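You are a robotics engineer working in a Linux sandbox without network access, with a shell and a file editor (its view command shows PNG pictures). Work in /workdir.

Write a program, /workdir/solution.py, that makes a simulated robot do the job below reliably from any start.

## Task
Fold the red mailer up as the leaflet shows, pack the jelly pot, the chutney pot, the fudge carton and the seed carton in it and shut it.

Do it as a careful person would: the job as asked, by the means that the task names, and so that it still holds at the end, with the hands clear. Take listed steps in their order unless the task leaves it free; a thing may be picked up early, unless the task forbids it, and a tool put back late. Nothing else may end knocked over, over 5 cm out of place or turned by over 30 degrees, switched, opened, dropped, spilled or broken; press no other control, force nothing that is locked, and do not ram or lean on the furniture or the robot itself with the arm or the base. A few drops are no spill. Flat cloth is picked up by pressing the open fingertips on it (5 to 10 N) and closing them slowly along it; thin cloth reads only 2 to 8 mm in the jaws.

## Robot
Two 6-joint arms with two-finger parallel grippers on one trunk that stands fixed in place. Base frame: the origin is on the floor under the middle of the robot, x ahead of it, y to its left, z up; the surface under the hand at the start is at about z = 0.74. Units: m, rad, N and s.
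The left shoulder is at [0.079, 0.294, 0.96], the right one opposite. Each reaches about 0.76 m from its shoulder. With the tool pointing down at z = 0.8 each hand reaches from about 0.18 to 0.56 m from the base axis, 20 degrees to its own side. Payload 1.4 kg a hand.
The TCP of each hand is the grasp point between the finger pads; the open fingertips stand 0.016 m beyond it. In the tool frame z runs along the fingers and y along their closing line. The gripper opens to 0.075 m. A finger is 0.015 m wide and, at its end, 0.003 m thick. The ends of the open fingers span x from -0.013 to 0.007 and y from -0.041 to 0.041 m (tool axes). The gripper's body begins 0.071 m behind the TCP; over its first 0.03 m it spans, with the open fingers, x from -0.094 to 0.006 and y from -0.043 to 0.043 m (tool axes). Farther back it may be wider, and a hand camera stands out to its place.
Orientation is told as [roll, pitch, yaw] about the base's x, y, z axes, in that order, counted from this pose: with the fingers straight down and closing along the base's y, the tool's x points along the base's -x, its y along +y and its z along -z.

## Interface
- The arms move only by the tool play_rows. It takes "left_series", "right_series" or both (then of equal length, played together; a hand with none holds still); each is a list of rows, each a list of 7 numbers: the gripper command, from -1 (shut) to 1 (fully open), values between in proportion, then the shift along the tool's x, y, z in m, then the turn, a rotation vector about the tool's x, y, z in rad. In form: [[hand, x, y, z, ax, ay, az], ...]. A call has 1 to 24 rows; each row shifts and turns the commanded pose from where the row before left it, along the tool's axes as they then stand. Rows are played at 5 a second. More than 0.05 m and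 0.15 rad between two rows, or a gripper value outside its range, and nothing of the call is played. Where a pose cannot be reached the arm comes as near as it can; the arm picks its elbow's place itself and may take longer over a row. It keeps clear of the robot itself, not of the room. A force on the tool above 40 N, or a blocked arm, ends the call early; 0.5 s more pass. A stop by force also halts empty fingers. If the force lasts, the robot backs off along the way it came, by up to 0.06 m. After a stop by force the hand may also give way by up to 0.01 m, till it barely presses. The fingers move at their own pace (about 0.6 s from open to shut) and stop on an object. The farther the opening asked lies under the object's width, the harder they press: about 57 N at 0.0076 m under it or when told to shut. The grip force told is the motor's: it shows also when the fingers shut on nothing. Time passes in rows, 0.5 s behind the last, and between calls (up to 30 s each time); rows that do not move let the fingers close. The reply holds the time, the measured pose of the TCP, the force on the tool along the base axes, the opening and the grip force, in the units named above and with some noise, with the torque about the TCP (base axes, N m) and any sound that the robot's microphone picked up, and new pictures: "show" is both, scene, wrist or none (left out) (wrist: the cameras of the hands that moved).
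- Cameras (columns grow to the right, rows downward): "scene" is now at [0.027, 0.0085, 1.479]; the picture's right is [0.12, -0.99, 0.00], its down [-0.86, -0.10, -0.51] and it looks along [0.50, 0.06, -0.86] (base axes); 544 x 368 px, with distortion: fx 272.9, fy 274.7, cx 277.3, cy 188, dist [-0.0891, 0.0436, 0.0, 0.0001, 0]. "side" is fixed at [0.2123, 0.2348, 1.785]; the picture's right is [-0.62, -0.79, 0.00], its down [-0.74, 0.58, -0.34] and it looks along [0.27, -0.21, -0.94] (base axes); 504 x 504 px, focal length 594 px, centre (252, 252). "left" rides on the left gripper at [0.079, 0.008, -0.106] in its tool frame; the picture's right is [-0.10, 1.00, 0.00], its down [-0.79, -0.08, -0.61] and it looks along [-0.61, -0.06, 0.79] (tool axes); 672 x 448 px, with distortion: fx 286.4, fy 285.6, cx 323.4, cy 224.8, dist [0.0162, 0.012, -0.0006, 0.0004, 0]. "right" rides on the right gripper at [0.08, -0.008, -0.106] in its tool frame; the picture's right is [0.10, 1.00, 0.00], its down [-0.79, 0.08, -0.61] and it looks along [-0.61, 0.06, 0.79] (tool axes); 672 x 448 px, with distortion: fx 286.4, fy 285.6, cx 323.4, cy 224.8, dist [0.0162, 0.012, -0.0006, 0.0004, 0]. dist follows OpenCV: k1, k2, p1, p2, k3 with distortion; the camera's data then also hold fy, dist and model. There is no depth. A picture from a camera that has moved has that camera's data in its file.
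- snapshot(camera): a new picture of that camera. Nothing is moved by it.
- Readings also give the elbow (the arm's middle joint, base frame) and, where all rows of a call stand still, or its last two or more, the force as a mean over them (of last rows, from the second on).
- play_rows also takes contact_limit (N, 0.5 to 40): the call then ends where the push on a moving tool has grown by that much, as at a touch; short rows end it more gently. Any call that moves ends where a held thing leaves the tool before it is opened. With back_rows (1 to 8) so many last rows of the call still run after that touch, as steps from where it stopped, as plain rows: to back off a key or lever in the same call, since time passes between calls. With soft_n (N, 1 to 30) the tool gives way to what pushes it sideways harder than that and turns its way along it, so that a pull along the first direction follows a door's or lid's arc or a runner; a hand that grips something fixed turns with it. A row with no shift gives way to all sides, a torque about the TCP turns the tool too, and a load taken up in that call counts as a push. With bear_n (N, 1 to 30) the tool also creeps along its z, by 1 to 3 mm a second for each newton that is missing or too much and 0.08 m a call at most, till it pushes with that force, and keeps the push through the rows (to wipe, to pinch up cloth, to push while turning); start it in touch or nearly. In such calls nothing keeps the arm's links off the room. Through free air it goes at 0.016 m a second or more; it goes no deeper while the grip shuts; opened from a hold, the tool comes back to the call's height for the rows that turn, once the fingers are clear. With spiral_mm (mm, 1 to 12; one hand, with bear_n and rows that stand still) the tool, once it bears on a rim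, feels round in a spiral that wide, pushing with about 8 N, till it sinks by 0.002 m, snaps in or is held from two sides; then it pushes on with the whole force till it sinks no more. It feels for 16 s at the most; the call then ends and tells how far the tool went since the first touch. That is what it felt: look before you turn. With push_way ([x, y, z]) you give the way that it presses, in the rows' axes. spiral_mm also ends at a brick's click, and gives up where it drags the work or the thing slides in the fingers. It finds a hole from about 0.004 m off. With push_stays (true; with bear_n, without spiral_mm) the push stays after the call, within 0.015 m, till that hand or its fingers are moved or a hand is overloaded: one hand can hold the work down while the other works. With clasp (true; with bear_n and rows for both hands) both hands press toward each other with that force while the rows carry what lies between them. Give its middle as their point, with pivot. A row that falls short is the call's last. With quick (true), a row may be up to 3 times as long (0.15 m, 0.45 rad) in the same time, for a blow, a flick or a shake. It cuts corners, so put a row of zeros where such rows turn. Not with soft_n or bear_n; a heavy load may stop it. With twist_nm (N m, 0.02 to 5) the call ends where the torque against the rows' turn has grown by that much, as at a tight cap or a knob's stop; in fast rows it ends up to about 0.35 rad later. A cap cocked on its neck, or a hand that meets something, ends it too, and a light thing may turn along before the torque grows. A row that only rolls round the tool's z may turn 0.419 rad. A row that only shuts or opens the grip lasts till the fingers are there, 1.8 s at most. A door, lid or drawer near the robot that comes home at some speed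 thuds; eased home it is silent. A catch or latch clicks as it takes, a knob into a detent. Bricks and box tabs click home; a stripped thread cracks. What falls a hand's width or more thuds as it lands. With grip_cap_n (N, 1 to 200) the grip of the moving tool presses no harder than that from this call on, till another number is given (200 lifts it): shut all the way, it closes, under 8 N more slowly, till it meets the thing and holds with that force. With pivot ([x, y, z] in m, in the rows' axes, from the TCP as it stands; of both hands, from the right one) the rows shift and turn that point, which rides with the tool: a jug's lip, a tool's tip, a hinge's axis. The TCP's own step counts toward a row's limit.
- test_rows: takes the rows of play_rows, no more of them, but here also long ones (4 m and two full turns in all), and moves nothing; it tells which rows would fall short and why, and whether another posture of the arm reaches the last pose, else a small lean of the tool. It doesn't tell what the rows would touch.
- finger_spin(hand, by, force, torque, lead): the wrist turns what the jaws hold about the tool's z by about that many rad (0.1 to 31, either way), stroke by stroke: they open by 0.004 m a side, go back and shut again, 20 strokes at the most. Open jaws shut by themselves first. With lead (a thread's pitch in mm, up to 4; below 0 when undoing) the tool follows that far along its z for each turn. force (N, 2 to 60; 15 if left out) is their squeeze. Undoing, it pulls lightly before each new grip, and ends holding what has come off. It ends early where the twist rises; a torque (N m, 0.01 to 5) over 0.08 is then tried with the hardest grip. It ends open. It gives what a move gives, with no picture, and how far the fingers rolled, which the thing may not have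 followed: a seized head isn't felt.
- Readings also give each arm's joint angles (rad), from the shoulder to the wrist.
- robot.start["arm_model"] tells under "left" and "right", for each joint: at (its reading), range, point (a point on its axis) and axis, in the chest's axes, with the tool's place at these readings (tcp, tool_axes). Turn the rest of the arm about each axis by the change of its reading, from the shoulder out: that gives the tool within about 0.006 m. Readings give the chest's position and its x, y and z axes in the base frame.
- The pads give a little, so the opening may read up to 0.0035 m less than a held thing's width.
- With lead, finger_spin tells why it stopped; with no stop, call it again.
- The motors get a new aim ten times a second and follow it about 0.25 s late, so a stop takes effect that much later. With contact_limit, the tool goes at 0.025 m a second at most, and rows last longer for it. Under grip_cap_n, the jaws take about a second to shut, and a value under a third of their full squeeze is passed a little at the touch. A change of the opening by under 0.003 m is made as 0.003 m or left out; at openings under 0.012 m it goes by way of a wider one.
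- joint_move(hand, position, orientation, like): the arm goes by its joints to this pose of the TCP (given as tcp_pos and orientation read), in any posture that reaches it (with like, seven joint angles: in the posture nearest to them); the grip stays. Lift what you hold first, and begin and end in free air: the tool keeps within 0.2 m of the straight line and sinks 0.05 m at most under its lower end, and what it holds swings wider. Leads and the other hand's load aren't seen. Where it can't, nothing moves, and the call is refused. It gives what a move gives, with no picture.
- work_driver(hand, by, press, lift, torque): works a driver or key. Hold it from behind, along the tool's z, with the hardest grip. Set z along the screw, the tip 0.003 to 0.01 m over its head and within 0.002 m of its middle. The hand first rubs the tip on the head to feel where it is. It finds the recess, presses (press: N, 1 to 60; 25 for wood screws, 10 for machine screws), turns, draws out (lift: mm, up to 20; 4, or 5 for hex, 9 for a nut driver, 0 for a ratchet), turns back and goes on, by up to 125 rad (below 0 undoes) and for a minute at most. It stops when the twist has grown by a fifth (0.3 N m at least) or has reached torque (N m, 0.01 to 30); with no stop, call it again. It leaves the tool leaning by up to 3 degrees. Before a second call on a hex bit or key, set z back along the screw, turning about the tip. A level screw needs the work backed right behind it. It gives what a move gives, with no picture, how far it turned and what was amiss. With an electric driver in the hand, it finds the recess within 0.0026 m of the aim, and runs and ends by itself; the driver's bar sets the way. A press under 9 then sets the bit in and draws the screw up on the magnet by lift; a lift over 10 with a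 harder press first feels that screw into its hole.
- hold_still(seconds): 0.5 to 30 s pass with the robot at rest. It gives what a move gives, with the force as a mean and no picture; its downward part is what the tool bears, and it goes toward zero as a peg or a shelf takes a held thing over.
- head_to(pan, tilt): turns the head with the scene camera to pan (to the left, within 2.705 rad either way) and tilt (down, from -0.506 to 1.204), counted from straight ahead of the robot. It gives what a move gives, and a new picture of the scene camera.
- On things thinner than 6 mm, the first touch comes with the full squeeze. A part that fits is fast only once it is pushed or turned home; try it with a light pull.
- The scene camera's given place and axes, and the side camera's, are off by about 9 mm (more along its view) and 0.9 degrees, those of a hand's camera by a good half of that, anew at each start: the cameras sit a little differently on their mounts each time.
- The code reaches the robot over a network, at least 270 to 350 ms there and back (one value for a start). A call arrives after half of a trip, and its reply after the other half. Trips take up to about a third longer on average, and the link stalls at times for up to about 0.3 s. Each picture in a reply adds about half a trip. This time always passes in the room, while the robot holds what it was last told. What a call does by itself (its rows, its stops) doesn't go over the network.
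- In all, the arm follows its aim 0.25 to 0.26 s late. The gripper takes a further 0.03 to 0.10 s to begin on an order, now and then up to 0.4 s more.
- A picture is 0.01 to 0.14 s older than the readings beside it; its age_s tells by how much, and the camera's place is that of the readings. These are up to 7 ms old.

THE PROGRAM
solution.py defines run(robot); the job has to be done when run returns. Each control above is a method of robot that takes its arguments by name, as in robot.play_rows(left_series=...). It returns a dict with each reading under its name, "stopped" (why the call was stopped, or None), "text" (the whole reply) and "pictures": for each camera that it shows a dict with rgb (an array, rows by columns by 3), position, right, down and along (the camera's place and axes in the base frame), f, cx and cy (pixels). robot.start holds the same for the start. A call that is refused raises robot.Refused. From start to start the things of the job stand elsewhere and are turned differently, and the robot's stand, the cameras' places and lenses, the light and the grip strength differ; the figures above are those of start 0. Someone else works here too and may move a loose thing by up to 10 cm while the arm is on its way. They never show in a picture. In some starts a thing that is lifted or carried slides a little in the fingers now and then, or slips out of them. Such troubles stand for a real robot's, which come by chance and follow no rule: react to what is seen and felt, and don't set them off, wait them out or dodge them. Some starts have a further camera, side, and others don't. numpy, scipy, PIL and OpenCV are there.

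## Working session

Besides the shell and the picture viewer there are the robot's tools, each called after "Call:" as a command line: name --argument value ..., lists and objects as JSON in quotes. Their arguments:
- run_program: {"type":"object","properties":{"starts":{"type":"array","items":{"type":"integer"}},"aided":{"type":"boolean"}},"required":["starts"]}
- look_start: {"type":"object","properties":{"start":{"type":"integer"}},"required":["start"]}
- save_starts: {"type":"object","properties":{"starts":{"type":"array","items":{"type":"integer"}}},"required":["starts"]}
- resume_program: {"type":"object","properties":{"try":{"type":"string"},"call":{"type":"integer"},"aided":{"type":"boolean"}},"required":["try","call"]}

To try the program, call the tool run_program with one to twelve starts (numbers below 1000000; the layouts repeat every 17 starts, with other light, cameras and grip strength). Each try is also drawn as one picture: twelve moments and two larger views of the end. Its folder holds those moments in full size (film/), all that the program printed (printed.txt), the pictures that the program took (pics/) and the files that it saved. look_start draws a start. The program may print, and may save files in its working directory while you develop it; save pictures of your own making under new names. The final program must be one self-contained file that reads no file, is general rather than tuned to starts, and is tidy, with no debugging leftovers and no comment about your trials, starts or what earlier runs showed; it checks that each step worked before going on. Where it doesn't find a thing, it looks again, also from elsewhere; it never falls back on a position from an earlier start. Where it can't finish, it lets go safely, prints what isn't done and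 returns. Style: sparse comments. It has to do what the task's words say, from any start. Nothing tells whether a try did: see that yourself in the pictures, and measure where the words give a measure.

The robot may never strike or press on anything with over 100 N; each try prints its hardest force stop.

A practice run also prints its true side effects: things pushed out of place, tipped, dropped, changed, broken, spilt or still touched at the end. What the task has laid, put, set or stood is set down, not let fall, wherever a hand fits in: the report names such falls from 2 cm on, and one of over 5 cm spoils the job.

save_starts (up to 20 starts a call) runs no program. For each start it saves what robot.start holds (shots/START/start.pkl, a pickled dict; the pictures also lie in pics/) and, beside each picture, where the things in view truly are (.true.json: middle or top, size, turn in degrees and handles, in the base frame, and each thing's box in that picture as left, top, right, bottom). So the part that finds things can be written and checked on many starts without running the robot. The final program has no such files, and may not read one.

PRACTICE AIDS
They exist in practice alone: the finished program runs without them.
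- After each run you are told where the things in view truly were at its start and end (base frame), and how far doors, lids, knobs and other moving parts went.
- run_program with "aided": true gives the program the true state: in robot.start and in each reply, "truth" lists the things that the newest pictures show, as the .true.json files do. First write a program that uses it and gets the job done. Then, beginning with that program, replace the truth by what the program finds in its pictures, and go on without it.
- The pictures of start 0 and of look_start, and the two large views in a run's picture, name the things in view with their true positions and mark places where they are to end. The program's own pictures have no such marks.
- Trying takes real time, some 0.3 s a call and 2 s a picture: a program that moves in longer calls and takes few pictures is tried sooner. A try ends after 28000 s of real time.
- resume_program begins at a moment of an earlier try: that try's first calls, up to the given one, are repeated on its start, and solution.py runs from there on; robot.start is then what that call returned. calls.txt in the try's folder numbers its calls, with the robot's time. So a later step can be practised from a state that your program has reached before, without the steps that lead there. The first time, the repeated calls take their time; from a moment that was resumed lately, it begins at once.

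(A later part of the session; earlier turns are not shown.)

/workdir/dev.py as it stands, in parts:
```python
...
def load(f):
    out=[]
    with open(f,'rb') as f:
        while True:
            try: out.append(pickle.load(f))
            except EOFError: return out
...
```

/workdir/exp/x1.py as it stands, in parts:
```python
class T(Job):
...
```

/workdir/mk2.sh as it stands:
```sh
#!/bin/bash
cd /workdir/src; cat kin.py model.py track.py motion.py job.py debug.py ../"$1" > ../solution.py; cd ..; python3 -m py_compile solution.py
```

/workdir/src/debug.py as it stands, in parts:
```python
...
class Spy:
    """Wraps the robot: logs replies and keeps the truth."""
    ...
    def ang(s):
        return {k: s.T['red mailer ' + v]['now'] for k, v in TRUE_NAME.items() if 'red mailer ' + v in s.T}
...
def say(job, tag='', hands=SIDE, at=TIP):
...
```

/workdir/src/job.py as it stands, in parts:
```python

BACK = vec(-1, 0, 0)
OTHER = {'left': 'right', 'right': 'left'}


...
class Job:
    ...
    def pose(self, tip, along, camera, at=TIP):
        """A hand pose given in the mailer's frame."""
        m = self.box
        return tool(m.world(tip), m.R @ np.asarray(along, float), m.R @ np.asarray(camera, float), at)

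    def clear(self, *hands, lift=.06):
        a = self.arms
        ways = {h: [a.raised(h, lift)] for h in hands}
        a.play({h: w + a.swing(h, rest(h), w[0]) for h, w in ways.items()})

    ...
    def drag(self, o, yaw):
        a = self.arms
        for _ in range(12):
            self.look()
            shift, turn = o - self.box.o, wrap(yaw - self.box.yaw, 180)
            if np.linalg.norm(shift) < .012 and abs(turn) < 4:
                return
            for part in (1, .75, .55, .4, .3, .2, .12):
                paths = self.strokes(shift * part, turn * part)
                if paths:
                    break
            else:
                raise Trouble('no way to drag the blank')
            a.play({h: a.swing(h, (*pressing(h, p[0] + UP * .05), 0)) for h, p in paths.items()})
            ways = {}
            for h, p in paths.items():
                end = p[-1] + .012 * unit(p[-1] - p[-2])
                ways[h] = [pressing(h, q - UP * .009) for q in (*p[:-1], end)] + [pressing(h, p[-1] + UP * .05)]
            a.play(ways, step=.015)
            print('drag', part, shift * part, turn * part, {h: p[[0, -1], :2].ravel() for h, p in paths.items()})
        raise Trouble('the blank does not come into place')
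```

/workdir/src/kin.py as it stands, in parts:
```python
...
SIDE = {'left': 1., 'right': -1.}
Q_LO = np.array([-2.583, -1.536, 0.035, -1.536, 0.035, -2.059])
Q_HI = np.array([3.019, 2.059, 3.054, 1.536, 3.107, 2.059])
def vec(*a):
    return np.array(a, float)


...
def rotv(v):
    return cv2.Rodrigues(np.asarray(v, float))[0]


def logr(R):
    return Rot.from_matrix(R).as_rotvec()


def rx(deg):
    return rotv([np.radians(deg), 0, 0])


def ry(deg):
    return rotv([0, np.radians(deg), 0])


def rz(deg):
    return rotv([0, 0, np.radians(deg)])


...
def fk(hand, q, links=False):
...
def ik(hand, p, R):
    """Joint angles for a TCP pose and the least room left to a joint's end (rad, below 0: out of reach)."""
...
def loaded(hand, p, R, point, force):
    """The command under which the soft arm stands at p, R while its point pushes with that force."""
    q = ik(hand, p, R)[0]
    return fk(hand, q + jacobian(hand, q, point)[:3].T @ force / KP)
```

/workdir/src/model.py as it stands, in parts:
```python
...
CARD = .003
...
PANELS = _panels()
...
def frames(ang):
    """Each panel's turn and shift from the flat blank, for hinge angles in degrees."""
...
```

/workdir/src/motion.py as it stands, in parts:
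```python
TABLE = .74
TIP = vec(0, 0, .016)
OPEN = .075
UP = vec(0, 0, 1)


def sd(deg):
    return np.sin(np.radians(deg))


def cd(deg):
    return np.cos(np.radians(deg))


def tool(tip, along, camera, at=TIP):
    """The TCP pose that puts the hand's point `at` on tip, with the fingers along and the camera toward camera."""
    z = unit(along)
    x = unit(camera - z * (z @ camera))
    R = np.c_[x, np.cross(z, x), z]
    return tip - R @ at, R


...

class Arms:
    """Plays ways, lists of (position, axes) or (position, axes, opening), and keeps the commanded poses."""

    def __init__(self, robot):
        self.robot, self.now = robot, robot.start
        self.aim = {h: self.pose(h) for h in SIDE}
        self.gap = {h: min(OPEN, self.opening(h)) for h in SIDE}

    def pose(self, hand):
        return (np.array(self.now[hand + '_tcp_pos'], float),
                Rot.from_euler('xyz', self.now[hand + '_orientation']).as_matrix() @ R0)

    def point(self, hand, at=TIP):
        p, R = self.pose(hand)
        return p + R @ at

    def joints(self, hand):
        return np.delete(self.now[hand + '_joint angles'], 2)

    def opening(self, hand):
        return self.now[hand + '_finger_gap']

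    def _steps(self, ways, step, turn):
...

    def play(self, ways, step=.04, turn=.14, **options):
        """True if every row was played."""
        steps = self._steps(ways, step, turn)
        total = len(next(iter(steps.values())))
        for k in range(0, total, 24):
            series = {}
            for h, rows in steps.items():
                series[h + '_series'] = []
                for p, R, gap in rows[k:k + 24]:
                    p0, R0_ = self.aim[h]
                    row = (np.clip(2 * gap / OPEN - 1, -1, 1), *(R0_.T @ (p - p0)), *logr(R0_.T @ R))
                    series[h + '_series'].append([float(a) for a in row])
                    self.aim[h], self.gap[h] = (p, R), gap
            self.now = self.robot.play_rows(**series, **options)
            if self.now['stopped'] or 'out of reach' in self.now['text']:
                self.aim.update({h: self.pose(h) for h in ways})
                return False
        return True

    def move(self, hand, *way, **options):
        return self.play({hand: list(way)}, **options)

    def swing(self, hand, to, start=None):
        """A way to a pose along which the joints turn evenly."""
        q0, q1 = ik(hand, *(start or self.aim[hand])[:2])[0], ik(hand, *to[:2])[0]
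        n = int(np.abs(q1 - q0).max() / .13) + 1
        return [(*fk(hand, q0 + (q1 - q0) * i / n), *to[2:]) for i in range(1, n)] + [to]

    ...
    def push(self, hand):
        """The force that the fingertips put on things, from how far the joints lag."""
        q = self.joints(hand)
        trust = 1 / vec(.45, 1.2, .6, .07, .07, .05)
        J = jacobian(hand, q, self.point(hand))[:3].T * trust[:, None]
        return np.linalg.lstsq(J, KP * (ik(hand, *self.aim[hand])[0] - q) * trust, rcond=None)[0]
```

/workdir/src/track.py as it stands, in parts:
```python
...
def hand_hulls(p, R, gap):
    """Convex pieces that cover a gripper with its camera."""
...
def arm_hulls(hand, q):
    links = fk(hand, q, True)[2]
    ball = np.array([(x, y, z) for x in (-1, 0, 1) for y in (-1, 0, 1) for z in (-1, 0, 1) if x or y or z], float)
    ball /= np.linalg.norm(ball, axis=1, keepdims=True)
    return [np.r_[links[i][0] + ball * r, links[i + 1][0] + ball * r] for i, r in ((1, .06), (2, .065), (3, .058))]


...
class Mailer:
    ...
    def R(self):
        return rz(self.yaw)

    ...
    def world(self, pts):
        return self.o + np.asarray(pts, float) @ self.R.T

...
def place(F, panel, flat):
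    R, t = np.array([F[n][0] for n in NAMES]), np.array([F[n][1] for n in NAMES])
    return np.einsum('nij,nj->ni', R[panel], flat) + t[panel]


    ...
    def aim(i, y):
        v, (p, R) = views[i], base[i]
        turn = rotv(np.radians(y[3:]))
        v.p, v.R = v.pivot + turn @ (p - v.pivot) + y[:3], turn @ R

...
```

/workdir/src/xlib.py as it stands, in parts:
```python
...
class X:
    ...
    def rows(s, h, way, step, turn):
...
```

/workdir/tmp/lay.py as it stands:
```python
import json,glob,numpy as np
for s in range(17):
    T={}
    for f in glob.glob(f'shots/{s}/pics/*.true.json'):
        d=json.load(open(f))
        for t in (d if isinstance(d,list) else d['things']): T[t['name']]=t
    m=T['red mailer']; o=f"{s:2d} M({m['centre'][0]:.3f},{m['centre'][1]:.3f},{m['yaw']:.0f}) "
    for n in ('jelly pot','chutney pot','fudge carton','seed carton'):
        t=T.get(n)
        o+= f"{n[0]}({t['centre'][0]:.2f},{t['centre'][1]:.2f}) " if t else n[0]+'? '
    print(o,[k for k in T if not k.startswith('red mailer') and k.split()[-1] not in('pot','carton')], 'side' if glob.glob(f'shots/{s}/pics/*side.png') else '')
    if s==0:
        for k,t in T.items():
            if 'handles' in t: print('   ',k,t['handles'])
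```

View /workdir/start0/pics/000_scene.png

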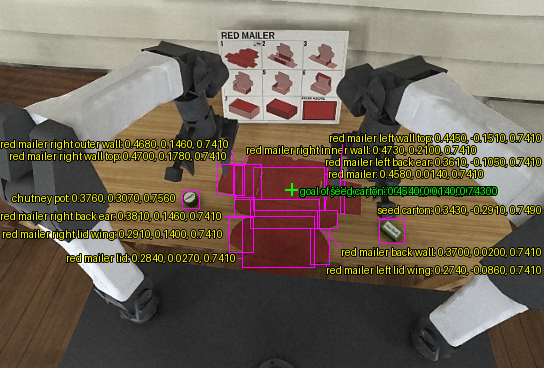

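View /workdir/runs/022_start9/film/11_45s.png

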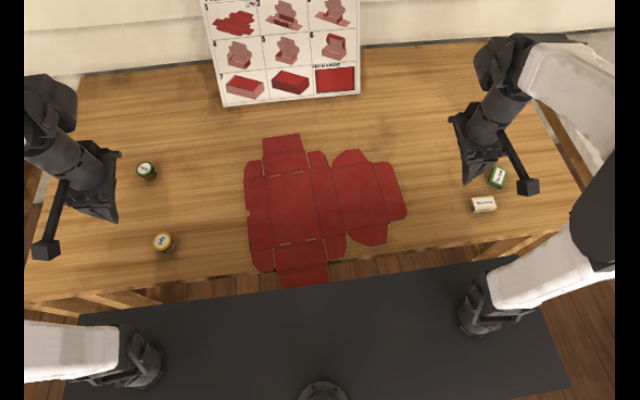

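```bash
cd /workdir && python3 tmp/lay.py && cat runs/022_start9/printed.txt | head -40; ls shots/9 shots/9/pics; python3 -c "
import json
d=json.load(open('shots/9/pics/000_scene.true.json'))
print(type(d))
for t in (d if isinstance(d,list) else d['things']): print(t)
" | cut -c1-330
```

```text
 0 M(0.458,0.014,86) j(0.57,0.36) c(0.38,0.31) f(0.55,-0.22) s(0.34,-0.29)  [] side
    red mailer right back ear [[0.386, 0.166, 0.741]]
    red mailer right lid wing [[0.28, 0.161, 0.741]]
    red mailer left lid wing [[0.26, -0.105, 0.741]]
    red mailer left back ear [[0.364, -0.126, 0.741]]
    red mailer right inner wall [[0.474, 0.23, 0.741]]
 1 M(0.372,0.095,-82) j(0.34,0.40) c(0.58,0.35) f(0.35,-0.21) s(0.47,-0.27)  [] side
 2 M(0.421,0.091,-121) j(0.42,0.46) c(0.45,0.34) f(0.35,-0.30) s(0.46,-0.35)  [] side
 3 M(0.350,-0.067,8) j(0.23,0.24) c(0.33,0.26) f(0.35,-0.33) s(0.44,-0.34)  [] side
 4 M(0.489,0.062,-40) j(0.39,0.51) c(0.50,0.37) f(0.69,-0.19) s(0.46,-0.27)  [] side
 5 M(0.462,-0.146,-68) j(0.49,0.14) c(0.45,0.26) f(0.63,-0.51) s(0.49,-0.48)  [] side
 6 M(0.374,-0.029,-16) j(0.27,0.43) c(0.57,0.20) f(0.55,-0.36) s(0.36,-0.23)  [] side
 7 M(0.453,0.082,-34) j(0.42,0.34) c(0.31,0.33) f(0.57,-0.34) s(0.51,-0.14)  [] side
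 8 M(0.421,0.074,-48) j(0.36,0.29) c(0.32,0.50) f(0.32,-0.26) s(0.50,-0.32)  [] side
 9 M(0.377,-0.114,-80) j(0.33,0.33) c(0.54,0.39) f(0.33,-0.47) s(0.40,-0.54)  [] side
10 M(0.437,-0.013,50) j(0.41,0.42) c(0.60,0.24) f(0.55,-0.20) s(0.40,-0.37)  [] side
11 M(0.336,0.114,-88) j(0.25,0.30) c(0.57,0.26) f(0.34,-0.20) s(0.30,-0.30)  [] side
12 M(0.317,0.119,-105) j(0.34,0.57) c(0.32,0.48) f(0.29,-0.17) s(0.41,-0.14)  [] side
13 M(0.439,-0.123,-133) j(0.38,0.13) c(0.61,0.27) f(0.44,-0.52) s(0.51,-0.42)  [] side
14 M(0.342,0.012,-85) j(0.49,0.52) c(0.26,0.37) f(0.23,-0.22) s(0.52,-0.24)  [] side
15 M(0.394,-0.038,-124) j(0.57,0.28) c(0.31,0.29) f(0.37,-0.45) s(0.37,-0.29)  [] side
16 M(0.300,-0.002,-103) j(0.24,0.37) c(0.38,0.45) f(0.27,-0.36) s(0.38,-0.27)  [] side
look [ 0.377 -0.114  0.74 ] -80.0 3.3
drag 0.4 [0.009 0.054 0.   ] -40.0 {'left': array([ 0.358, -0.006,  0.524,  0.014]), 'right': array([ 0.498, -0.225,  0.333, -0.162])}
look [ 0.373 -0.022  0.74 ] -125.0 15.2
drag 1 [0.027 0.042 0.   ] -55.0 {'left': array([0.33 , 0.021, 0.497, 0.055]), 'right': array([ 0.51 , -0.106,  0.317, -0.071])}
look [0.365 0.043 0.74 ] -165.0 25.9
drag 1 [ 0.035 -0.023  0.   ] -15.0 {'left': array([0.451, 0.149, 0.556, 0.039]), 'right': array([ 0.305, -0.159,  0.276, -0.155])}
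look [0.379 0.043 0.74 ] -174.0 33.7
drag 1 [ 0.021 -0.023  0.   ] -6.0 {'left': array([0.44 , 0.13 , 0.497, 0.068]), 'right': array([ 0.328, -0.143,  0.33 , -0.176])}
look [0.392 0.017 0.74 ] -177.0 40.7
look [0.392 0.017 0.74 ] -177.0 44.6
shots/9:
pics
start.pkl

shots/9/pics:
000_left.json
000_left.png
000_left.true.json
000_right.json
000_right.png
000_right.true.json
000_scene.json
000_scene.png
000_scene.true.json
000_side.json
000_side.png
000_side.true.json
<class 'dict'>
{'name': 'red mailer', 'centre': [0.377, -0.114, 0.741], 'size': [0.206, 0.118, 0.003], 'yaw': -80.0, 'tilt': 0, 'foot_top_z': [0.74, 0.743], 'box': [259, 160, 337, 219]}
{'name': 'jelly pot', 'centre': [0.328, 0.328, 0.756], 'size': [0.044, 0.044, 0.032], 'yaw': -15.0, 'tilt': 0, 'foot_top_z': [0.74, 0.772], 'box': [118, 213, 140, 234]}
{'name': 'red mailer inside', 'top': [0.381, -0.114, 0.743], 'size': [0.162, 0.091], 'yaw': -80.0}
{'name': 'chutney pot', 'centre': [0.538, 0.393, 0.756], 'size': [0.044, 0.044, 0.032], 'yaw': 62.0, 'tilt': 0, 'foot_top_z': [0.74, 0.772]}
{'name': 'fudge carton', 'centre': [0.326, -0.467, 0.75], 'size': [0.06, 0.034, 0.02], 'yaw': 87.0, 'tilt': 0, 'foot_top_z': [0.74, 0.76], 'box': [409, 180, 435, 196]}
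{'name': 'seed carton', 'centre': [0.398, -0.538, 0.749], 'size': [0.056, 0.038, 0.018], 'yaw': -38.0, 'tilt': 0, 'foot_top_z': [0.74, 0.758], 'box': [426, 152, 446, 175]}
{'name': 'red mailer left front ear', 'centre': [0.27, -0.005, 0.741], 'handles': [[0.27, 0.016, 0.741]], 'moves': 'turns', 'axis': [0.98, 0.17, 0.0], 'pivot': [0.273, -0.031, 0.741], 'now': -0.0, 'shut_open': [90.0, 0.0], 'box': [247, 219, 273, 241]}
{'name': 'red mailer left wall top', 'centre': [0.349, 0.048, 0.741], 'moves': 'turns', 'axis': [0.98, 0.17, 0.0], 'pivot': [0.349, 0.045, 0.741], 'now': 0.0, 'shut_open': [90.0, 0.0], 'box': [231, 190, 243, 225]}
{'name': 'red mailer left inner wall', 'centre': [0.343, 0.079, 0.741], 'handles': [[0.339, 0.1, 0.741]], 'moves': 'turns', 'axis': [0.98, 0.17, 0.0], 'pivot': [0.348, 0.051, 0.741], 'now': 0.0, 'shut_open': [90.0, 0.0], 'box': [214, 190, 241, 229]}
{'name': 'red mailer left outer wall', 'centre': [0.354, 0.016, 0.741], 'moves': 'turns', 'axis': [0.98, 0.17, 0.0], 'pivot': [0.359, -0.013, 0.741], 'now': -0.0, 'shut_open': [90.0, 0.0], 'box': [234, 180, 265, 226]}
{'name': 'red mailer front wall', 'centre': [0.291, -0.13, 0.741], 'moves': 'turns', 'axis': [-0.17, 0.98, 0.0], 'pivot': [0.319, -0.125, 0.741], 'now': 0.0, 'shut_open': [90.0, 0.0], 'box': [266, 197, 345, 239]}
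{'name': 'red mailer left back ear', 'centre': [0.441, 0.025, 0.741], 'handles': [[0.433, 0.045, 0.741]], 'moves': 'turns', 'axis': [0.98, 0.17, 0.0], 'pivot': [0.447, 0.0, 0.741], 'now': 0.0, 'shut_open': [90.0, 0.0], 'box': [247, 164, 252, 180]}
{'name': 'red mailer right front ear', 'centre': [0.314, -0.253, 0.741], 'handles': [[0.321, -0.273, 0.741]], 'moves': 'turns', 'axis': [-0.98, -0.17, 0.0], 'pivot': [0.307, -0.228, 0.741], 'now': -0.0, 'shut_open': [90.0, 0.0], 'box': [337, 192, 361, 216]}
{'name': 'red mailer right outer wall', 'centre': [0.4, -0.245, 0.741], 'moves': 'turns', 'axis': [-0.98, -0.17, 0.0], 'pivot': [0.395, -0.216, 0.741], 'now': -0.0, 'shut_open': [90.0, 0.0], 'box': [322, 155, 358, 197]}
{'name': 'red mailer right wall top', 'centre': [0.406, -0.277, 0.741], 'moves': 'turns', 'axis': [-0.98, -0.17, 0.0], 'pivot': [0.405, -0.273, 0.741], 'now': 0.0, 'shut_open': [90.0, 0.0], 'box': [341, 156, 358, 190]}
{'name': 'red mailer right inner wall', 'centre': [0.412, -0.308, 0.741], 'handles': [[0.415, -0.328, 0.741]], 'moves': 'turns', 'axis': [-0.98, -0.17, 0.0], 'pivot': [0.407, -0.28, 0.741], 'now': 0.0, 'shut_open': [90.0, 0.0], 'box': [342, 152, 376, 189]}
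```

```bash
cd /workdir
cat > geo.py <<'EOF'
"""offline: exec src files + clearance tools"""
import numpy as np
from scipy.optimize import nnls
for f in ('kin','model','track','motion','job'):
    exec(open(f'/workdir/src/{f}.py').read())
np.set_printoptions(precision=3, suppress=True, linewidth=200)
def dist(A,B):
    c=A.mean(0); A=A-c; B=B-c
    M=np.r_[np.c_[A.T,-B.T],[np.r_[np.ones(len(A)),np.zeros(len(B))]*30],[np.r_[np.zeros(len(A)),np.ones(len(B))]*30]]
    x,r=nnls(M,vec(0,0,0,30,30),maxiter=2000); return r
BODY=np.array([(x,y,z) for x in(-.1,.16) for y in(-.4,.4) for z in(.84,.93)])
def panels(m):
    F=frames(m.ang)
    return {n:m.world(np.r_[np.c_[p[3],0*p[3][:,0]],np.c_[p[3],0*p[3][:,0]+CARD]]@F[n][0].T+F[n][1]) for n,p in PANELS.items()}
def whole(h,pose,gap):
    q,room=ik(h,*pose[:2]); return hand_hulls(*pose[:2],gap),arm_hulls(h,q),room,q
PART=['tipA','fingA','tipB','fingB','body','wrist','cam','bracket']
def check(m,poses,tag='',skip_tips=True,show=True):
    """poses: {hand:(p,R,gap)}"""
    P=panels(m); out=tag+' '; W={}; worst=1
    for h,ps in poses.items():
        H,A,room,q=whole(h,ps,ps[2] if len(ps)>2 else 0); W[h]=H+A[1:]
        d=sorted((dist(x,y),PART[i] if i<8 else 'arm',n) for i,x in enumerate(H+A[2:]) for n,y in P.items() if not(skip_tips and i in(0,2)))
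        body=min(dist(x,BODY) for x in H[4:]+A[2:]); tab=min(x[:,2].min() for x in H[4:]+A[2:])-TABLE
        out+=f'| {h[0]} room {room:.2f}(J{np.argmin(np.minimum(q-Q_LO,Q_HI-q))+1}) body {body*1e3:.0f} tab {tab*1e3:.0f} {d[0][1]}-{d[0][2]} {d[0][0]*1e3:.0f} '
    if len(W)==2: out+=f"| hh {min(dist(x,y) for x in W['left'] for y in W['right'])*1e3:.0f}"
    if show: print(out)
    return out
def P(m,tip,along,camera,at=TIP): return tool(m.world(tip),m.R@np.asarray(along,float),m.R@np.asarray(camera,float),at)
EOF
cat > t2.py <<'EOF'
from geo import *
V=vec(0,1,0);U=vec(1,0,0)
for yc in (.02,.08):
  m=Mailer((.39,yc,TABLE),-180); near=m.R.T@BACK; print(yc,near)
  for lean in (50,55,60):
    for fw in (0,.25):
      m.ang={'back':140}
      hold=P(m,(0,-.025,.003),V*sd(lean)-UP*cd(lean)-near*fw,near)
      check(m,{'left':hold},f'lean{lean} fw{fw}')
  hold=P(m,(0,-.025,.003),V*sd(55)-UP*cd(55),near)
  for th,r,t in ((0,.225,0),(10,.22,30),(30,.21,35),(60,.2,35),(80,.15,35),(100,.12,35),(120,.12,30),(140,.12,30),(140,.12,40)):
      m.ang={'back':th}
      tip=V*(.059+r*cd(th)+.007*sd(th))+UP*(r*sd(th)-.007*cd(th))
      check(m,{'left':hold,'right':(*P(m,tip,-V*sd(t)-UP*cd(t),-V),.05)},f'th{th} t{t}')
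EOF
python3 t2.py
```

```text
0.02 [ 1. -0.  0.]
lean50 fw0 | l room 0.71(J5) body 125 tab 15 arm-tuck 0 
lean50 fw0.25 | l room 0.84(J3) body 92 tab 12 arm-tuck 1 
lean55 fw0 | l room 0.63(J5) body 125 tab 7 body-fearL 4 
lean55 fw0.25 | l room 0.78(J5) body 92 tab 5 body-front 2 
lean60 fw0 | l room 0.54(J5) body 125 tab 0 body-front 0 
lean60 fw0.25 | l room 0.70(J5) body 93 tab -2 body-front 0 
th0 t0 | l room 0.63(J5) body 125 tab 7 body-fearL 4 | r room 0.51(J6) body 172 tab 65 fingB-tuck 14 | hh 227
th10 t30 | l room 0.63(J5) body 125 tab 7 body-fearL 4 | r room 0.78(J6) body 172 tab 44 fingB-tuck 13 | hh 298
th30 t35 | l room 0.63(J5) body 125 tab 7 body-fearL 4 | r room 0.72(J6) body 175 tab 101 fingB-tuck 5 | hh 281
th60 t35 | l room 0.63(J5) body 125 tab 7 body-fearL 4 | r room 0.44(J6) body 177 tab 171 fingB-tuck 2 | hh 237
th80 t35 | l room 0.63(J5) body 125 tab 7 body-fearL 4 | r room 0.18(J6) body 177 tab 148 fingA-lid 10 | hh 161
th100 t35 | l room 0.63(J5) body 125 tab 7 body-fearL 4 | r room 0.03(J6) body 177 tab 121 fingA-lid 18 | hh 107
th120 t30 | l room 0.63(J5) body 125 tab 7 body-fearL 4 | r room -0.09(J6) body 177 tab 120 fingB-lid 23 | hh 66
th140 t30 | l room 0.63(J5) body 125 tab 7 body-fearL 4 | r room -0.17(J6) body 174 tab 95 fingA-lid 27 | hh 26
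th140 t40 | l room 0.63(J5) body 125 tab 7 body-fearL 4 | r room -0.18(J6) body 163 tab 73 fingB-lid 28 | hh 26
0.08 [ 1. -0.  0.]
lean50 fw0 | l room 0.68(J5) body 125 tab 15 arm-tuck 0 
lean50 fw0.25 | l room 0.76(J5) body 92 tab 12 arm-tuck 0 
lean55 fw0 | l room 0.59(J5) body 125 tab 7 arm-tuck 2 
lean55 fw0.25 | l room 0.68(J5) body 92 tab 5 body-front 2 
lean60 fw0 | l room 0.50(J5) body 125 tab 0 body-front 0 
lean60 fw0.25 | l room 0.59(J5) body 93 tab -2 body-front 0 
th0 t0 | l room 0.59(J5) body 125 tab 7 body-fearL 4 | r room 0.33(J6) body 172 tab 65 fingB-tuck 14 | hh 227
th10 t30 | l room 0.59(J5) body 125 tab 7 body-fearL 4 | r room 0.58(J6) body 172 tab 44 fingB-tuck 13 | hh 298
th30 t35 | l room 0.59(J5) body 125 tab 7 body-fearL 4 | r room 0.51(J6) body 175 tab 101 fingB-tuck 5 | hh 281
th60 t35 | l room 0.59(J5) body 125 tab 7 body-fearL 4 | r room 0.22(J6) body 177 tab 171 fingB-tuck 2 | hh 237
th80 t35 | l room 0.59(J5) body 125 tab 7 body-fearL 4 | r room -0.01(J6) body 177 tab 148 fingA-lid 10 | hh 161
th100 t35 | l room 0.59(J5) body 125 tab 7 body-fearL 4 | r room -0.14(J6) body 177 tab 121 fingA-lid 18 | hh 107
th120 t30 | l room 0.59(J5) body 125 tab 7 body-fearL 4 | r room -0.22(J6) body 177 tab 120 fingB-lid 23 | hh 66
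th140 t30 | l room 0.59(J5) body 125 tab 7 arm-tuck 2 | r room -0.29(J6) body 173 tab 95 fingA-lid 27 | hh 26
th140 t40 | l room 0.59(J5) body 125 tab 7 arm-tuck 2 | r room -0.31(J6) body 161 tab 73 fingB-lid 28 | hh 26
```

```bash
cd /workdir && cat > exp/x2.py <<'EOF'
def run(robot):
    j = Job(Spy(robot)); a = j.arms; rng = np.random.default_rng(int(abs(robot.start['left_tcp_pos'][0]) * 1e4)); rec = []
    j.clear('left', 'right', lift=0)
    j.robot.head_to(pan=0., tilt=1.0)
    for k in range(16):
        ways = {}
        for h, s in SIDE.items():
            while True:
                to = tool(vec(rng.uniform(.33, .5), s * rng.uniform(.14, .3), TABLE + rng.uniform(.09, .16)), vec(rng.uniform(0, .5), -s * rng.uniform(0, .7), -1), rz(rng.uniform(-50, 50)) @ BACK)
                if ik(h, *to)[1] > .1: break
            ways[h] = a.swing(h, to)
        q0 = {h: ik(h, *a.aim[h])[0] for h in SIDE}
        a.play(ways)
        r1 = {h: (a.joints(h), a.pose(h)) for h in SIDE}
        a.now = robot.hold_still(seconds=.6)
        rec.append({h: (q0[h], ik(h, *a.aim[h])[0], r1[h][0], a.joints(h), a.aim[h], a.pose(h), ik(h, *a.pose(h))[0]) for h in SIDE})
    pickle.dump(rec, open('rec.pkl', 'wb'))
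EOF
./mk2.sh exp/x2.py
```

```text
(no output)
```

Call:
run_program --starts '[3,4,5,12]' --aided true

```text
start 3: the program ran to its end; ended at 73 s after 34 calls; force stops 0; side effects: none; picture: runs/023_start3/film.png
truly, at the start (base frame, m): red mailer middle [0.35, -0.067, 0.741], turned 8.0 degrees; jelly pot middle [0.228, 0.238, 0.756], turned -139.0 degrees; red mailer inside top [0.35, -0.063, 0.743], turned 8.0 degrees; chutney pot middle [0.332, 0.264, 0.756], turned 80.0 degrees; fudge carton middle [0.351, -0.333, 0.75], turned -131.0 degrees; seed carton middle [0.438, -0.341, 0.749], turned -140.0 degrees; red mailer front wall middle [0.363, -0.154, 0.741], turned to 0.0 degrees (shut 90.0, open 0.0); red mailer lid middle [0.325, 0.106, 0.741], turned to -0.0 degrees (shut 90.0, open 0.0); red mailer back wall middle [0.338, 0.02, 0.741], turned to -0.0 degrees (shut 90.0, open 0.0); red mailer tuck flap middle [0.314, 0.188, 0.741], turned to -0.0 degrees (shut 90.0, open 0.0); red mailer left lid wing middle [0.213, 0.091, 0.741], turned to 0.0 degrees (shut 90.0, open 0.0); red mailer left front ear middle [0.238, -0.17, 0.741], turned to -0.0 degrees (shut 90.0, open 0.0); red mailer right lid wing middle [0.438, 0.123, 0.741], turned to 0.0 degrees (shut 90.0, open 0.0); red mailer left back ear middle [0.213, 0.001, 0.741], turned to 0.0 degrees (shut 90.0, open 0.0); red mailer right front ear middle [0.487, -0.135, 0.741], turned to -0.0 degrees (shut 90.0, open 0.0); red mailer right back ear middle [0.463, 0.037, 0.741], turned to 0.0 degrees (shut 90.0, open 0.0)
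truly, at the end (base frame, m): red mailer middle [0.35, -0.067, 0.741], turned 8.0 degrees; jelly pot middle [0.228, 0.238, 0.756], turned -139.0 degrees; red mailer inside top [0.35, -0.063, 0.743], turned 8.0 degrees; chutney pot middle [0.332, 0.264, 0.756], turned 80.0 degrees; fudge carton middle [0.351, -0.333, 0.75], turned -131.0 degrees; seed carton middle [0.438, -0.341, 0.749], turned -140.0 degrees; red mailer front wall middle [0.363, -0.154, 0.741], turned to 0.0 degrees (shut 90.0, open 0.0); red mailer right front ear middle [0.487, -0.135, 0.741], turned to -0.0 degrees (shut 90.0, open 0.0); red mailer tuck flap middle [0.314, 0.188, 0.741], turned to -0.0 degrees (shut 90.0, open 0.0); red mailer right lid wing middle [0.438, 0.123, 0.741], turned to 0.0 degrees (shut 90.0, open 0.0); red mailer lid middle [0.325, 0.106, 0.741], turned to -0.0 degrees (shut 90.0, open 0.0); red mailer right outer wall middle [0.481, -0.048, 0.741], turned to -0.0 degrees (shut 90.0, open 0.0); red mailer left front ear middle [0.238, -0.17, 0.741], turned to -0.0 degrees (shut 90.0, open 0.0); red mailer right wall top middle [0.513, -0.043, 0.741], turned to 0.0 degrees (shut 90.0, open 0.0); red mailer right inner wall middle [0.545, -0.039, 0.741], turned to 0.0 degrees (shut 90.0, open 0.0); red mailer right back ear middle [0.463, 0.037, 0.741], turned to 0.0 degrees (shut 90.0, open 0.0)
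truly, parts that move: red mailer front wall turns from 90 (shut) to 0 (open) degrees: 0 at the start, 0 to 0 on the way, 0 at the end; red mailer lid turns from 90 (shut) to 0 (open) degrees: -0 at the start, -0 to -0 on the way, -0 at the end; red mailer back wall turns from 90 (shut) to 0 (open) degrees: -0 at the start, -0 to -0 on the way, -0 at the end; red mailer tuck flap turns from 90 (shut) to 0 (open) degrees: -0 at the start, -0 to -0 on the way, -0 at the end; red mailer left lid wing turns from 90 (shut) to 0 (open) degrees: 0 at the start, 0 to 0 on the way, 0 at the end; red mailer left front ear turns from 90 (shut) to 0 (open) degrees: -0 at the start, -0 to -0 on the way, -0 at the end; red mailer right lid wing turns from 90 (shut) to 0 (open) degrees: 0 at the start, 0 to 0 on the way, 0 at the end; red mailer left back ear turns from 90 (shut) to 0 (open) degrees: 0 at the start, 0 to 0 on the way, 0 at the end

start 4: the program ran to its end; ended at 78 s after 34 calls; force stops 0; side effects: none; picture: runs/023_start4/film.png
truly, at the start (base frame, m): red mailer middle [0.489, 0.062, 0.741], turned -40.0 degrees; jelly pot middle [0.388, 0.514, 0.756], turned -126.0 degrees; red mailer inside top [0.492, 0.065, 0.743], turned -40.0 degrees; chutney pot middle [0.501, 0.368, 0.756], turned -58.0 degrees; fudge carton middle [0.686, -0.193, 0.75], turned 161.0 degrees; seed carton middle [0.458, -0.266, 0.749], turned 65.0 degrees; red mailer left inner wall middle [0.338, 0.188, 0.741], turned to 0.0 degrees (shut 90.0, open 0.0); red mailer left wall top middle [0.363, 0.168, 0.741], turned to 0.0 degrees (shut 90.0, open 0.0); red mailer left outer wall middle [0.388, 0.147, 0.741], turned to -0.0 degrees (shut 90.0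, open 0.0); red mailer left front ear middle [0.337, 0.076, 0.741], turned to -0.0 degrees (shut 90.0, open 0.0); red mailer left back ear middle [0.448, 0.209, 0.741], turned to 0.0 degrees (shut 90.0, open 0.0); red mailer front wall middle [0.432, -0.006, 0.741], turned to 0.0 degrees (shut 90.0, open 0.0); red mailer left lid wing middle [0.515, 0.269, 0.741], turned to 0.0 degrees (shut 90.0, open 0.0); red mailer back wall middle [0.546, 0.129, 0.741], turned to -0.0 degrees (shut 90.0, open 0.0); red mailer right front ear middle [0.53, -0.086, 0.741], turned to -0.0 degrees (shut 90.0, open 0.0); red mailer lid middle [0.601, 0.195, 0.741], turned to -0.0 degrees (shut 90.0, open 0.0)
truly, at the end (base frame, m): red mailer middle [0.489, 0.062, 0.741], turned -40.0 degrees; jelly pot middle [0.388, 0.514, 0.756], turned -126.0 degrees; red mailer inside top [0.492, 0.065, 0.743], turned -40.0 degrees; chutney pot middle [0.501, 0.368, 0.756], turned -58.0 degrees; fudge carton middle [0.686, -0.193, 0.75], turned 161.0 degrees; seed carton middle [0.458, -0.266, 0.749], turned 65.0 degrees; red mailer left lid wing middle [0.515, 0.269, 0.741], turned to 0.0 degrees (shut 90.0, open 0.0); red mailer left back ear middle [0.448, 0.209, 0.741], turned to 0.0 degrees (shut 90.0, open 0.0); red mailer lid middle [0.601, 0.195, 0.741], turned to -0.0 degrees (shut 90.0, open 0.0); red mailer back wall middle [0.546, 0.129, 0.741], turned to -0.0 degrees (shut 90.0, open 0.0); red mailer left outer wall middle [0.388, 0.147, 0.741], turned to -0.0 degrees (shut 90.0, open 0.0); red mailer left wall top middle [0.363, 0.168, 0.741], turned to 0.0 degrees (shut 90.0, open 0.0); red mailer right front ear middle [0.53, -0.086, 0.741], turned to -0.0 degrees (shut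 90.0, open 0.0); red mailer left inner wall middle [0.338, 0.188, 0.741], turned to 0.0 degrees (shut 90.0, open 0.0); red mailer front wall middle [0.432, -0.006, 0.741], turned to 0.0 degrees (shut 90.0, open 0.0); red mailer tuck flap middle [0.655, 0.258, 0.741], turned to -0.0 degrees (shut 90.0, open 0.0)
truly, parts that move: red mailer left inner wall turns from 90 (shut) to 0 (open) degrees: 0 at the start, 0 to 0 on the way, 0 at the end; red mailer left wall top turns from 90 (shut) to 0 (open) degrees: 0 at the start, 0 to 0 on the way, 0 at the end; red mailer left outer wall turns from 90 (shut) to 0 (open) degrees: -0 at the start, -0 to -0 on the way, -0 at the end; red mailer left front ear turns from 90 (shut) to 0 (open) degrees: -0 at the start, -0 to -0 on the way, -0 at the end; red mailer left back ear turns from 90 (shut) to 0 (open) degrees: 0 at the start, 0 to 0 on the way, 0 at the end; red mailer front wall turns from 90 (shut) to 0 (open) degrees: 0 at the start, 0 to 0 on the way, 0 at the end; red mailer left lid wing turns from 90 (shut) to 0 (open) degrees: 0 at the start, 0 to 0 on the way, 0 at the end; red mailer back wall turns from 90 (shut) to 0 (open) degrees: -0 at the start, -0 to -0 on the way, -0 at the end

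start 5: the program ran to its end; ended at 68 s after 34 calls; force stops 0; side effects: none; picture: runs/023_start5/film.png
truly, at the start (base frame, m): red mailer middle [0.462, -0.146, 0.741], turned -68.0 degrees; jelly pot middle [0.492, 0.144, 0.756], turned 25.0 degrees; red mailer inside top [0.466, -0.144, 0.743], turned -68.0 degrees; chutney pot middle [0.449, 0.257, 0.756], turned 133.0 degrees; fudge carton middle [0.631, -0.511, 0.75], turned 178.0 degrees; seed carton middle [0.49, -0.484, 0.749], turned 171.0 degrees; red mailer right front ear middle [0.43, -0.295, 0.741], turned to -0.0 degrees (shut 90.0, open 0.0); red mailer left inner wall middle [0.388, 0.037, 0.741], turned to 0.0 degrees (shut 90.0, open 0.0); red mailer right inner wall middle [0.537, -0.328, 0.741], turned to 0.0 degrees (shut 90.0, open 0.0)
truly, at the end (base frame, m): red mailer middle [0.462, -0.146, 0.741], turned -68.0 degrees; jelly pot middle [0.492, 0.144, 0.756], turned 25.0 degrees; red mailer inside top [0.466, -0.144, 0.743], turned -68.0 degrees; chutney pot middle [0.449, 0.257, 0.756], turned 133.0 degrees; fudge carton middle [0.631, -0.511, 0.75], turned 178.0 degrees; seed carton middle [0.49, -0.484, 0.749], turned 171.0 degrees; red mailer front wall middle [0.381, -0.179, 0.741], turned to 0.0 degrees (shut 90.0, open 0.0); red mailer back wall middle [0.544, -0.112, 0.741], turned to -0.0 degrees (shut 90.0, open 0.0); red mailer right outer wall middle [0.512, -0.268, 0.741], turned to -0.0 degrees (shut 90.0, open 0.0); red mailer right front ear middle [0.43, -0.295, 0.741], turned to -0.0 degrees (shut 90.0, open 0.0); red mailer left outer wall middle [0.413, -0.023, 0.741], turned to -0.0 degrees (shut 90.0, open 0.0); red mailer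 right back ear middle [0.59, -0.23, 0.741], turned to 0.0 degrees (shut 90.0, open 0.0); red mailer right wall top middle [0.525, -0.298, 0.741], turned to 0.0 degrees (shut 90.0, open 0.0); red mailer left front ear middle [0.335, -0.061, 0.741], turned to -0.0 degrees (shut 90.0, open 0.0); red mailer left back ear middle [0.495, 0.004, 0.741], turned to 0.0 degrees (shut 90.0, open 0.0); red mailer lid middle [0.624, -0.08, 0.741], turned to -0.0 degrees (shut 90.0, open 0.0)
truly, parts that move: red mailer right front ear turns from 90 (shut) to 0 (open) degrees: -0 at the start, -0 to -0 on the way, -0 at the end; red mailer left inner wall turns from 90 (shut) to 0 (open) degrees: 0 at the start, 0 to 0 on the way, 0 at the end; red mailer right inner wall turns from 90 (shut) to 0 (open) degrees: 0 at the start, 0 to 0 on the way, 0 at the end; red mailer front wall turns from 90 (shut) to 0 (open) degrees: 0 at the start, 0 to 0 on the way, 0 at the end; red mailer right outer wall turns from 90 (shut) to 0 (open) degrees: -0 at the start, -0 to -0 on the way, -0 at the end; red mailer right wall top turns from 90 (shut) to 0 (open) degrees: 0 at the start, 0 to 0 on the way, 0 at the end; red mailer left front ear turns from 90 (shut) to 0 (open) degrees: -0 at the start, -0 to -0 on the way, -0 at the end; red mailer right back ear turns from 90 (shut) to 0 (open) degrees: 0 at the start, 0 to 0 on the way, 0 at the end

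start 12: the program ran to its end; ended at 76 s after 34 calls; force stops 0; side effects: none; picture: runs/023_start12/film.png
truly, at the start (base frame, m): red mailer middle [0.317, 0.119, 0.741], turned -105.0 degrees; jelly pot middle [0.342, 0.572, 0.756], turned 47.0 degrees; red mailer inside top [0.321, 0.118, 0.743], turned -105.0 degrees; chutney pot middle [0.319, 0.477, 0.756], turned -28.0 degrees; fudge carton middle [0.293, -0.172, 0.75], turned -124.0 degrees; seed carton middle [0.414, -0.138, 0.749], turned -97.0 degrees; red mailer right outer wall middle [0.282, -0.009, 0.741], turned to -0.0 degrees (shut 90.0, open 0.0); red mailer right wall top middle [0.273, -0.04, 0.741], turned to 0.0 degrees (shut 90.0, open 0.0); red mailer right inner wall middle [0.265, -0.071, 0.741], turned to 0.0 degrees (shut 90.0, open 0.0); red mailer right front ear middle [0.2, 0.02, 0.741], turned to -0.0 degrees (shut 90.0, open 0.0); red mailer right back ear middle [0.367, -0.026, 0.741], turned to 0.0 degrees (shut 90.0, open 0.0); red mailer front wall middle [0.232, 0.142, 0.741], turned to 0.0 degrees (shut 90.0, open 0.0); red mailer left wall top middle [0.361, 0.278, 0.741], turned to 0.0 degrees (shut 90.0, open 0.0); red mailer left inner wall middle [0.369, 0.308, 0.741], turned to 0.0 degrees (shut 90.0, open 0.0); red mailer back wall middle [0.402, 0.095, 0.741], turned to -0.0 degrees (shut 90.0, open 0.0); red mailer left outer wall middle [0.352, 0.247, 0.741], turned to -0.0 degrees (shut 90.0, open 0.0)
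truly, at the end (base frame, m): red mailer middle [0.317, 0.119, 0.741], turned -105.0 degrees; jelly pot middle [0.342, 0.572, 0.756], turned 47.0 degrees; red mailer inside top [0.321, 0.118, 0.743], turned -105.0 degrees; chutney pot middle [0.319, 0.477, 0.756], turned -28.0 degrees; fudge carton middle [0.293, -0.172, 0.75], turned -124.0 degrees; seed carton middle [0.414, -0.138, 0.749], turned -97.0 degrees; red mailer left back ear middle [0.434, 0.217, 0.741], turned to 0.0 degrees (shut 90.0, open 0.0); red mailer left wall top middle [0.361, 0.278, 0.741], turned to 0.0 degrees (shut 90.0, open 0.0); red mailer left outer wall middle [0.352, 0.247, 0.741], turned to -0.0 degrees (shut 90.0, open 0.0); red mailer left inner wall middle [0.369, 0.308, 0.741], turned to 0.0 degrees (shut 90.0, open 0.0); red mailer left lid wing middle [0.516, 0.181, 0.741], turned to 0.0 degrees (shut 90.0, open 0.0); red mailer back wall middle [0.402, 0.095, 0.741], turned to -0.0 degrees (shut 90.0, open 0.0); red mailer left front ear middle [0.267, 0.263, 0.741], turned to -0.0 degrees (shut 90.0, open 0.0); red mailer lid middle [0.485, 0.072, 0.741], turned to -0.0 degrees (shut 90.0, open 0.0); red mailer right lid wing middle [0.456, -0.037, 0.741], turned to 0.0 degrees (shut 90.0, open 0.0); red mailer right back ear middle [0.367, -0.026, 0.741], turned to 0.0 degrees (shut 90.0, open 0.0)
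truly, parts that move: red mailer right outer wall turns from 90 (shut) to 0 (open) degrees: -0 at the start, -0 to -0 on the way, -0 at the end; red mailer right wall top turns from 90 (shut) to 0 (open) degrees: 0 at the start, 0 to 0 on the way, 0 at the end; red mailer right inner wall turns from 90 (shut) to 0 (open) degrees: 0 at the start, 0 to 0 on the way, 0 at the end; red mailer right front ear turns from 90 (shut) to 0 (open) degrees: -0 at the start, -0 to -0 on the way, -0 at the end; red mailer right back ear turns from 90 (shut) to 0 (open) degrees: 0 at the start, 0 to 0 on the way, 0 at the end; red mailer front wall turns from 90 (shut) to 0 (open) degrees: 0 at the start, 0 to 0 on the way, 0 at the end; red mailer left wall top turns from 90 (shut) to 0 (open) degrees: 0 at the start, 0 to 0 on the way, 0 at the end; red mailer left inner wall turns from 90 (shut) to 0 (open) degrees: 0 at the start, 0 to 0 on the way, 0 at the end
```

```bash
cd /workdir && cat > t3.py <<'EOF'
import pickle, numpy as np
np.set_printoptions(precision=2, suppress=True, linewidth=200)
for s in (3,4,5,12):
    rec=pickle.load(open(f'runs/023_start{s}/rec.pkl','rb'))
    for h in ('left','right'):
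        q0,q1,m1,m2,ikm=[np.degrees([r[h][i] for r in rec]) for i in (0,1,2,3,6)]
        d=np.sign(q1-q0); e=q1-ikm; out=[];
        for j in range(6):
            ok=np.abs(q1-q0)[:,j]>2.5
            A=np.c_[d[ok,j],np.ones(ok.sum())]; c=np.linalg.lstsq(A,e[ok,j],rcond=None)[0]; out.append((*c,np.std(e[ok,j]-A@c)))
        out=np.array(out); print(s,h[0],'fric',out[:,0],'bias',out[:,1],'res',out[:,2],'late',np.abs(m1-m2).max(0).max().round(2),'jread-ik',(m2-ikm).mean(0))
EOF
python3 t3.py
```

```text
3 l fric [0.13 0.69 0.44 0.44 0.25 0.43] bias [-0.02 -0.01 -0.2   0.2   0.04 -0.03] res [0.1  0.25 0.31 0.27 0.12 0.2 ] late 0.11 jread-ik [ 0.01 -0.02  0.01 -0.01  0.02  0.  ]
3 r fric [0.18 0.55 0.47 0.3  0.4  0.21] bias [-0.06 -0.03 -0.06  0.02 -0.09  0.02] res [0.08 0.2  0.2  0.15 0.14 0.14] late 0.23 jread-ik [-0.    0.01 -0.01 -0.   -0.01 -0.02]
4 l fric [0.2  0.61 0.39 0.24 0.35 0.3 ] bias [ 0.    0.02  0.   -0.07 -0.12  0.05] res [0.09 0.13 0.22 0.23 0.1  0.12] late 0.29 jread-ik [ 0.    0.    0.   -0.   -0.   -0.03]
4 r fric [0.23 0.73 0.51 0.24 0.48 0.28] bias [-0.01  0.02 -0.08 -0.03 -0.01 -0.01] res [0.08 0.16 0.19 0.24 0.14 0.12] late 0.11 jread-ik [-0.   -0.01 -0.   -0.   -0.02 -0.02]
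5 l fric [0.26 0.56 0.49 0.34 0.4  0.36] bias [-0.02 -0.07  0.04  0.   -0.1   0.04] res [0.15 0.38 0.55 0.35 0.15 0.21] late 0.23 jread-ik [ 0.01 -0.02  0.    0.   -0.01 -0.02]
5 r fric [0.16 0.5  0.38 0.34 0.33 0.23] bias [ 0.    0.03 -0.06  0.02 -0.12 -0.05] res [0.1  0.27 0.35 0.23 0.09 0.17] late 0.11 jread-ik [-0.   -0.02 -0.01  0.01  0.01  0.01]
12 l fric [0.13 0.61 0.32 0.19 0.41 0.23] bias [ 0.04  0.15 -0.1  -0.06 -0.2  -0.06] res [0.09 0.17 0.26 0.17 0.11 0.16] late 0.23 jread-ik [ 0.01  0.02 -0.01  0.04 -0.   -0.  ]
12 r fric [0.14 0.61 0.32 0.25 0.34 0.36] bias [-0.07 -0.03 -0.17  0.07 -0.14  0.  ] res [0.11 0.11 0.14 0.24 0.15 0.15] late 0.23 jread-ik [-0.01 -0.01  0.02 -0.01 -0.    0.03]
```

```bash
cd /workdir && python3 - <<'EOF'
s=open('src/motion.py').read()
a=s.index("class Arms:"); b=s.index("    def pose(self, hand):")
s=s[:a]+'''class Arms:
    """Plays ways, lists of (position, axes) or (position, axes, opening), leading each joint by its friction."""

    def __init__(self, robot):
        self.robot, self.now = robot, robot.start
        self.aim = {h: self.pose(h) for h in SIDE}
        self.sent = dict(self.aim)
        self.lead = {h: np.zeros(6) for h in SIDE}
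        self.gap = {h: min(OPEN, self.opening(h)) for h in SIDE}

'''+s[b:]
a=s.index("    def play(self"); b=s.index("    def move(self")
s=s[:a]+'''    def _row(self, hand, p, R, gap):
        q = ik(hand, p, R)[0]
        self.lead[hand] = np.clip(self.lead[hand] + np.clip(2 * (q - ik(hand, *self.aim[hand])[0]), -FRICTION, FRICTION),
                                  -FRICTION, FRICTION)
        (pa, Ra), (pb, Rb), (p0, R0_) = fk(hand, q), fk(hand, q + self.lead[hand]), self.sent[hand]
        shift, spin = R0_.T @ (p + pb - pa - p0), logr(R0_.T @ Rb @ Ra.T @ R)
        shift, spin = [v * min(1, most / (np.linalg.norm(v) + 1e-9)) for v, most in ((shift, .049), (spin, .148))]
        self.aim[hand], self.gap[hand], self.sent[hand] = (p, R), gap, (p0 + R0_ @ shift, R0_ @ rotv(spin))
        return [float(a) for a in (np.clip(2 * gap / OPEN - 1, -1, 1), *shift, *spin)]

    def play(self, ways, step=.033, turn=.125, **options):
        """True if every row was played."""
        steps = self._steps(ways, step, turn)
        for k in range(0, len(next(iter(steps.values()))), 24):
            series = {h + '_series': [self._row(h, *r) for r in rows[k:k + 24]] for h, rows in steps.items()}
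            self.now = self.robot.play_rows(**series, **options)
            if self.now['stopped'] or 'out of reach' in self.now['text']:
                for h in ways:
                    self.aim[h] = self.sent[h] = self.pose(h)
                    self.lead[h] = np.zeros(6)
                return False
        return True

    def settle(self, *hands, within=.002):
        """Makes up, in free air, for what the hands stand off their aims."""
        for _ in range(2):
            off = {h: self.aim[h] for h in hands
                   if np.linalg.norm(self.aim[h][0] + self.aim[h][1] @ TIP - self.point(h)) > within}
            if not off:
                return
            for h in off:
                self.aim[h], self.sent[h] = self.pose(h), fk(h, ik(h, *self.pose(h))[0] + self.lead[h])
            self.play({h: [to, to] for h, to in off.items()})

'''+s[b:]
s=s.replace("KP * (ik(hand, *self.aim[hand])[0] - q)","KP * (ik(hand, *self.sent[hand])[0] - self.lead[hand] - q)")
s=s.replace("UP = vec(0, 0, 1)\n","UP = vec(0, 0, 1)\nFRICTION = np.radians([.17, .6, .4, .28, .37, .3])\n")
open('src/motion.py','w').write(s)
s=open('src/job.py').read()
s=s.replace("""            print('drag', part, shift * part, turn * part, {h: p[[0, -1], :2].ravel() for h, p in paths.items()})\n""","")
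s=s.replace("BACK = vec(-1, 0, 0)\n","BACK = vec(-1, 0, 0)\nU, V = vec(1, 0, 0), vec(0, 1, 0)\n")
open('src/job.py','w').write(s)
EOF
cat > exp/x3.py <<'EOF'
def leaning(out, tilt):
    return -out * sd(tilt) - UP * cd(tilt)
def behind(out, hinge, r, angle, off=0.):
    return out * (hinge + r * cd(angle) + off * sd(angle)) + UP * (CARD / 2 + r * sd(angle) - off * cd(angle))
class T(Job):
    def look(s):
        s.robot.snapshot(camera='scene'); s.box = Mailer(*s.robot.place(), s.robot.ang())
    def hold(s, hand, tip, along, camera, force):
        a = s.arms
        a.move(hand, *a.swing(hand, (*s.pose(tip + UP * .04, along, camera), 0)), s.pose(tip + UP * .015, along, camera))
        a.settle(hand)
        at = s.pose(tip, along, camera)
        a.move(hand, at, loaded(hand, *at, s.box.world(tip), -UP * force), step=.01)
        say(s, 'hold', [hand])
    def ratchet(s, hand, out, side, edge):
        a, gap = s.arms, .05
        E = np.c_[out, side, UP]
        def finger(which, d, z, tilt, roll, yaw):
            x, y, w = (E @ rz(yaw) @ rx(-roll) @ ry(tilt)).T
            return (*s.pose(E @ vec(edge + d, which * gap / 2, z) - which * (gap / 2 + .0015) * y + .005 * x, -w, -x), gap)
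        a.move(hand, *a.swing(hand, finger(1, .01, .06, 0, 5, 8)), finger(1, .01, .015, 0, 5, 8)); a.settle(hand); say(s, 'above', [hand])
        a.move(hand, finger(1, .01, -.003, 0, 5, 8), step=.005); say(s, 'down', [hand])
        a.move(hand, finger(1, -.02, -.003, 0, 5, 8), step=.005); say(s, 'push', [hand])
        a.move(hand, finger(1, -.022, .008, 0, -2, 12), finger(1, -.022, .025, 0, -20, 12), step=.003, turn=.04); say(s, 'up', [hand])
        a.move(hand, finger(1, -.022, .025, 10, -20, -15), finger(-1, -.02, .006, 25, -20, -35), step=.004, turn=.06); say(s, 'under', [hand])
        a.move(hand, finger(-1, -.02, .007, 32, 0, -35), finger(-1, -.022, .007, 35, 0, 0), step=.004, turn=.06, show='both'); say(s, 'flat', [hand])
def run(robot):
    j = T(Spy(robot)); a = j.arms; j.look()
    near = U * np.sign(j.box.R.T @ BACK)[0]; f, b = 'left', 'right'
    j.hold(f, vec(0, -.025, CARD), leaning(-V, 47), near, 12); j.look()
    j.ratchet(b, V, near, .2845)
    for th, r, t, yaw, gap in ((5, .2, 35, 0, .05), (20, .198, 35, 0, .04), (40, .195, 35, 10, .02), (60, .19, 38, 25, 0), (80, .165, 42, 60, 0), (100, .12, 40, 90, 0), (120, .1, 30, 90, 0), (140, .09, 15, 90, 0)):
        off = max(.005, .02 * sd(55 - th)) 
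        a.move(b, (*j.pose(behind(V, .059, r + .01, th, off), leaning(V, t), near * sd(yaw) - V * cd(yaw)), gap), step=.012, turn=.08, show='scene'); say(j, f'th{th}')
    a.move(b, j.pose(behind(V, .059, .12, 100, .005), leaning(V, 40), near), j.pose(behind(V, .059, .15, 55, .005), leaning(V, 55), near), step=.015, show='scene'); say(j, 'rel')
EOF
./mk2.sh exp/x3.py
```

```text
(no output)
```

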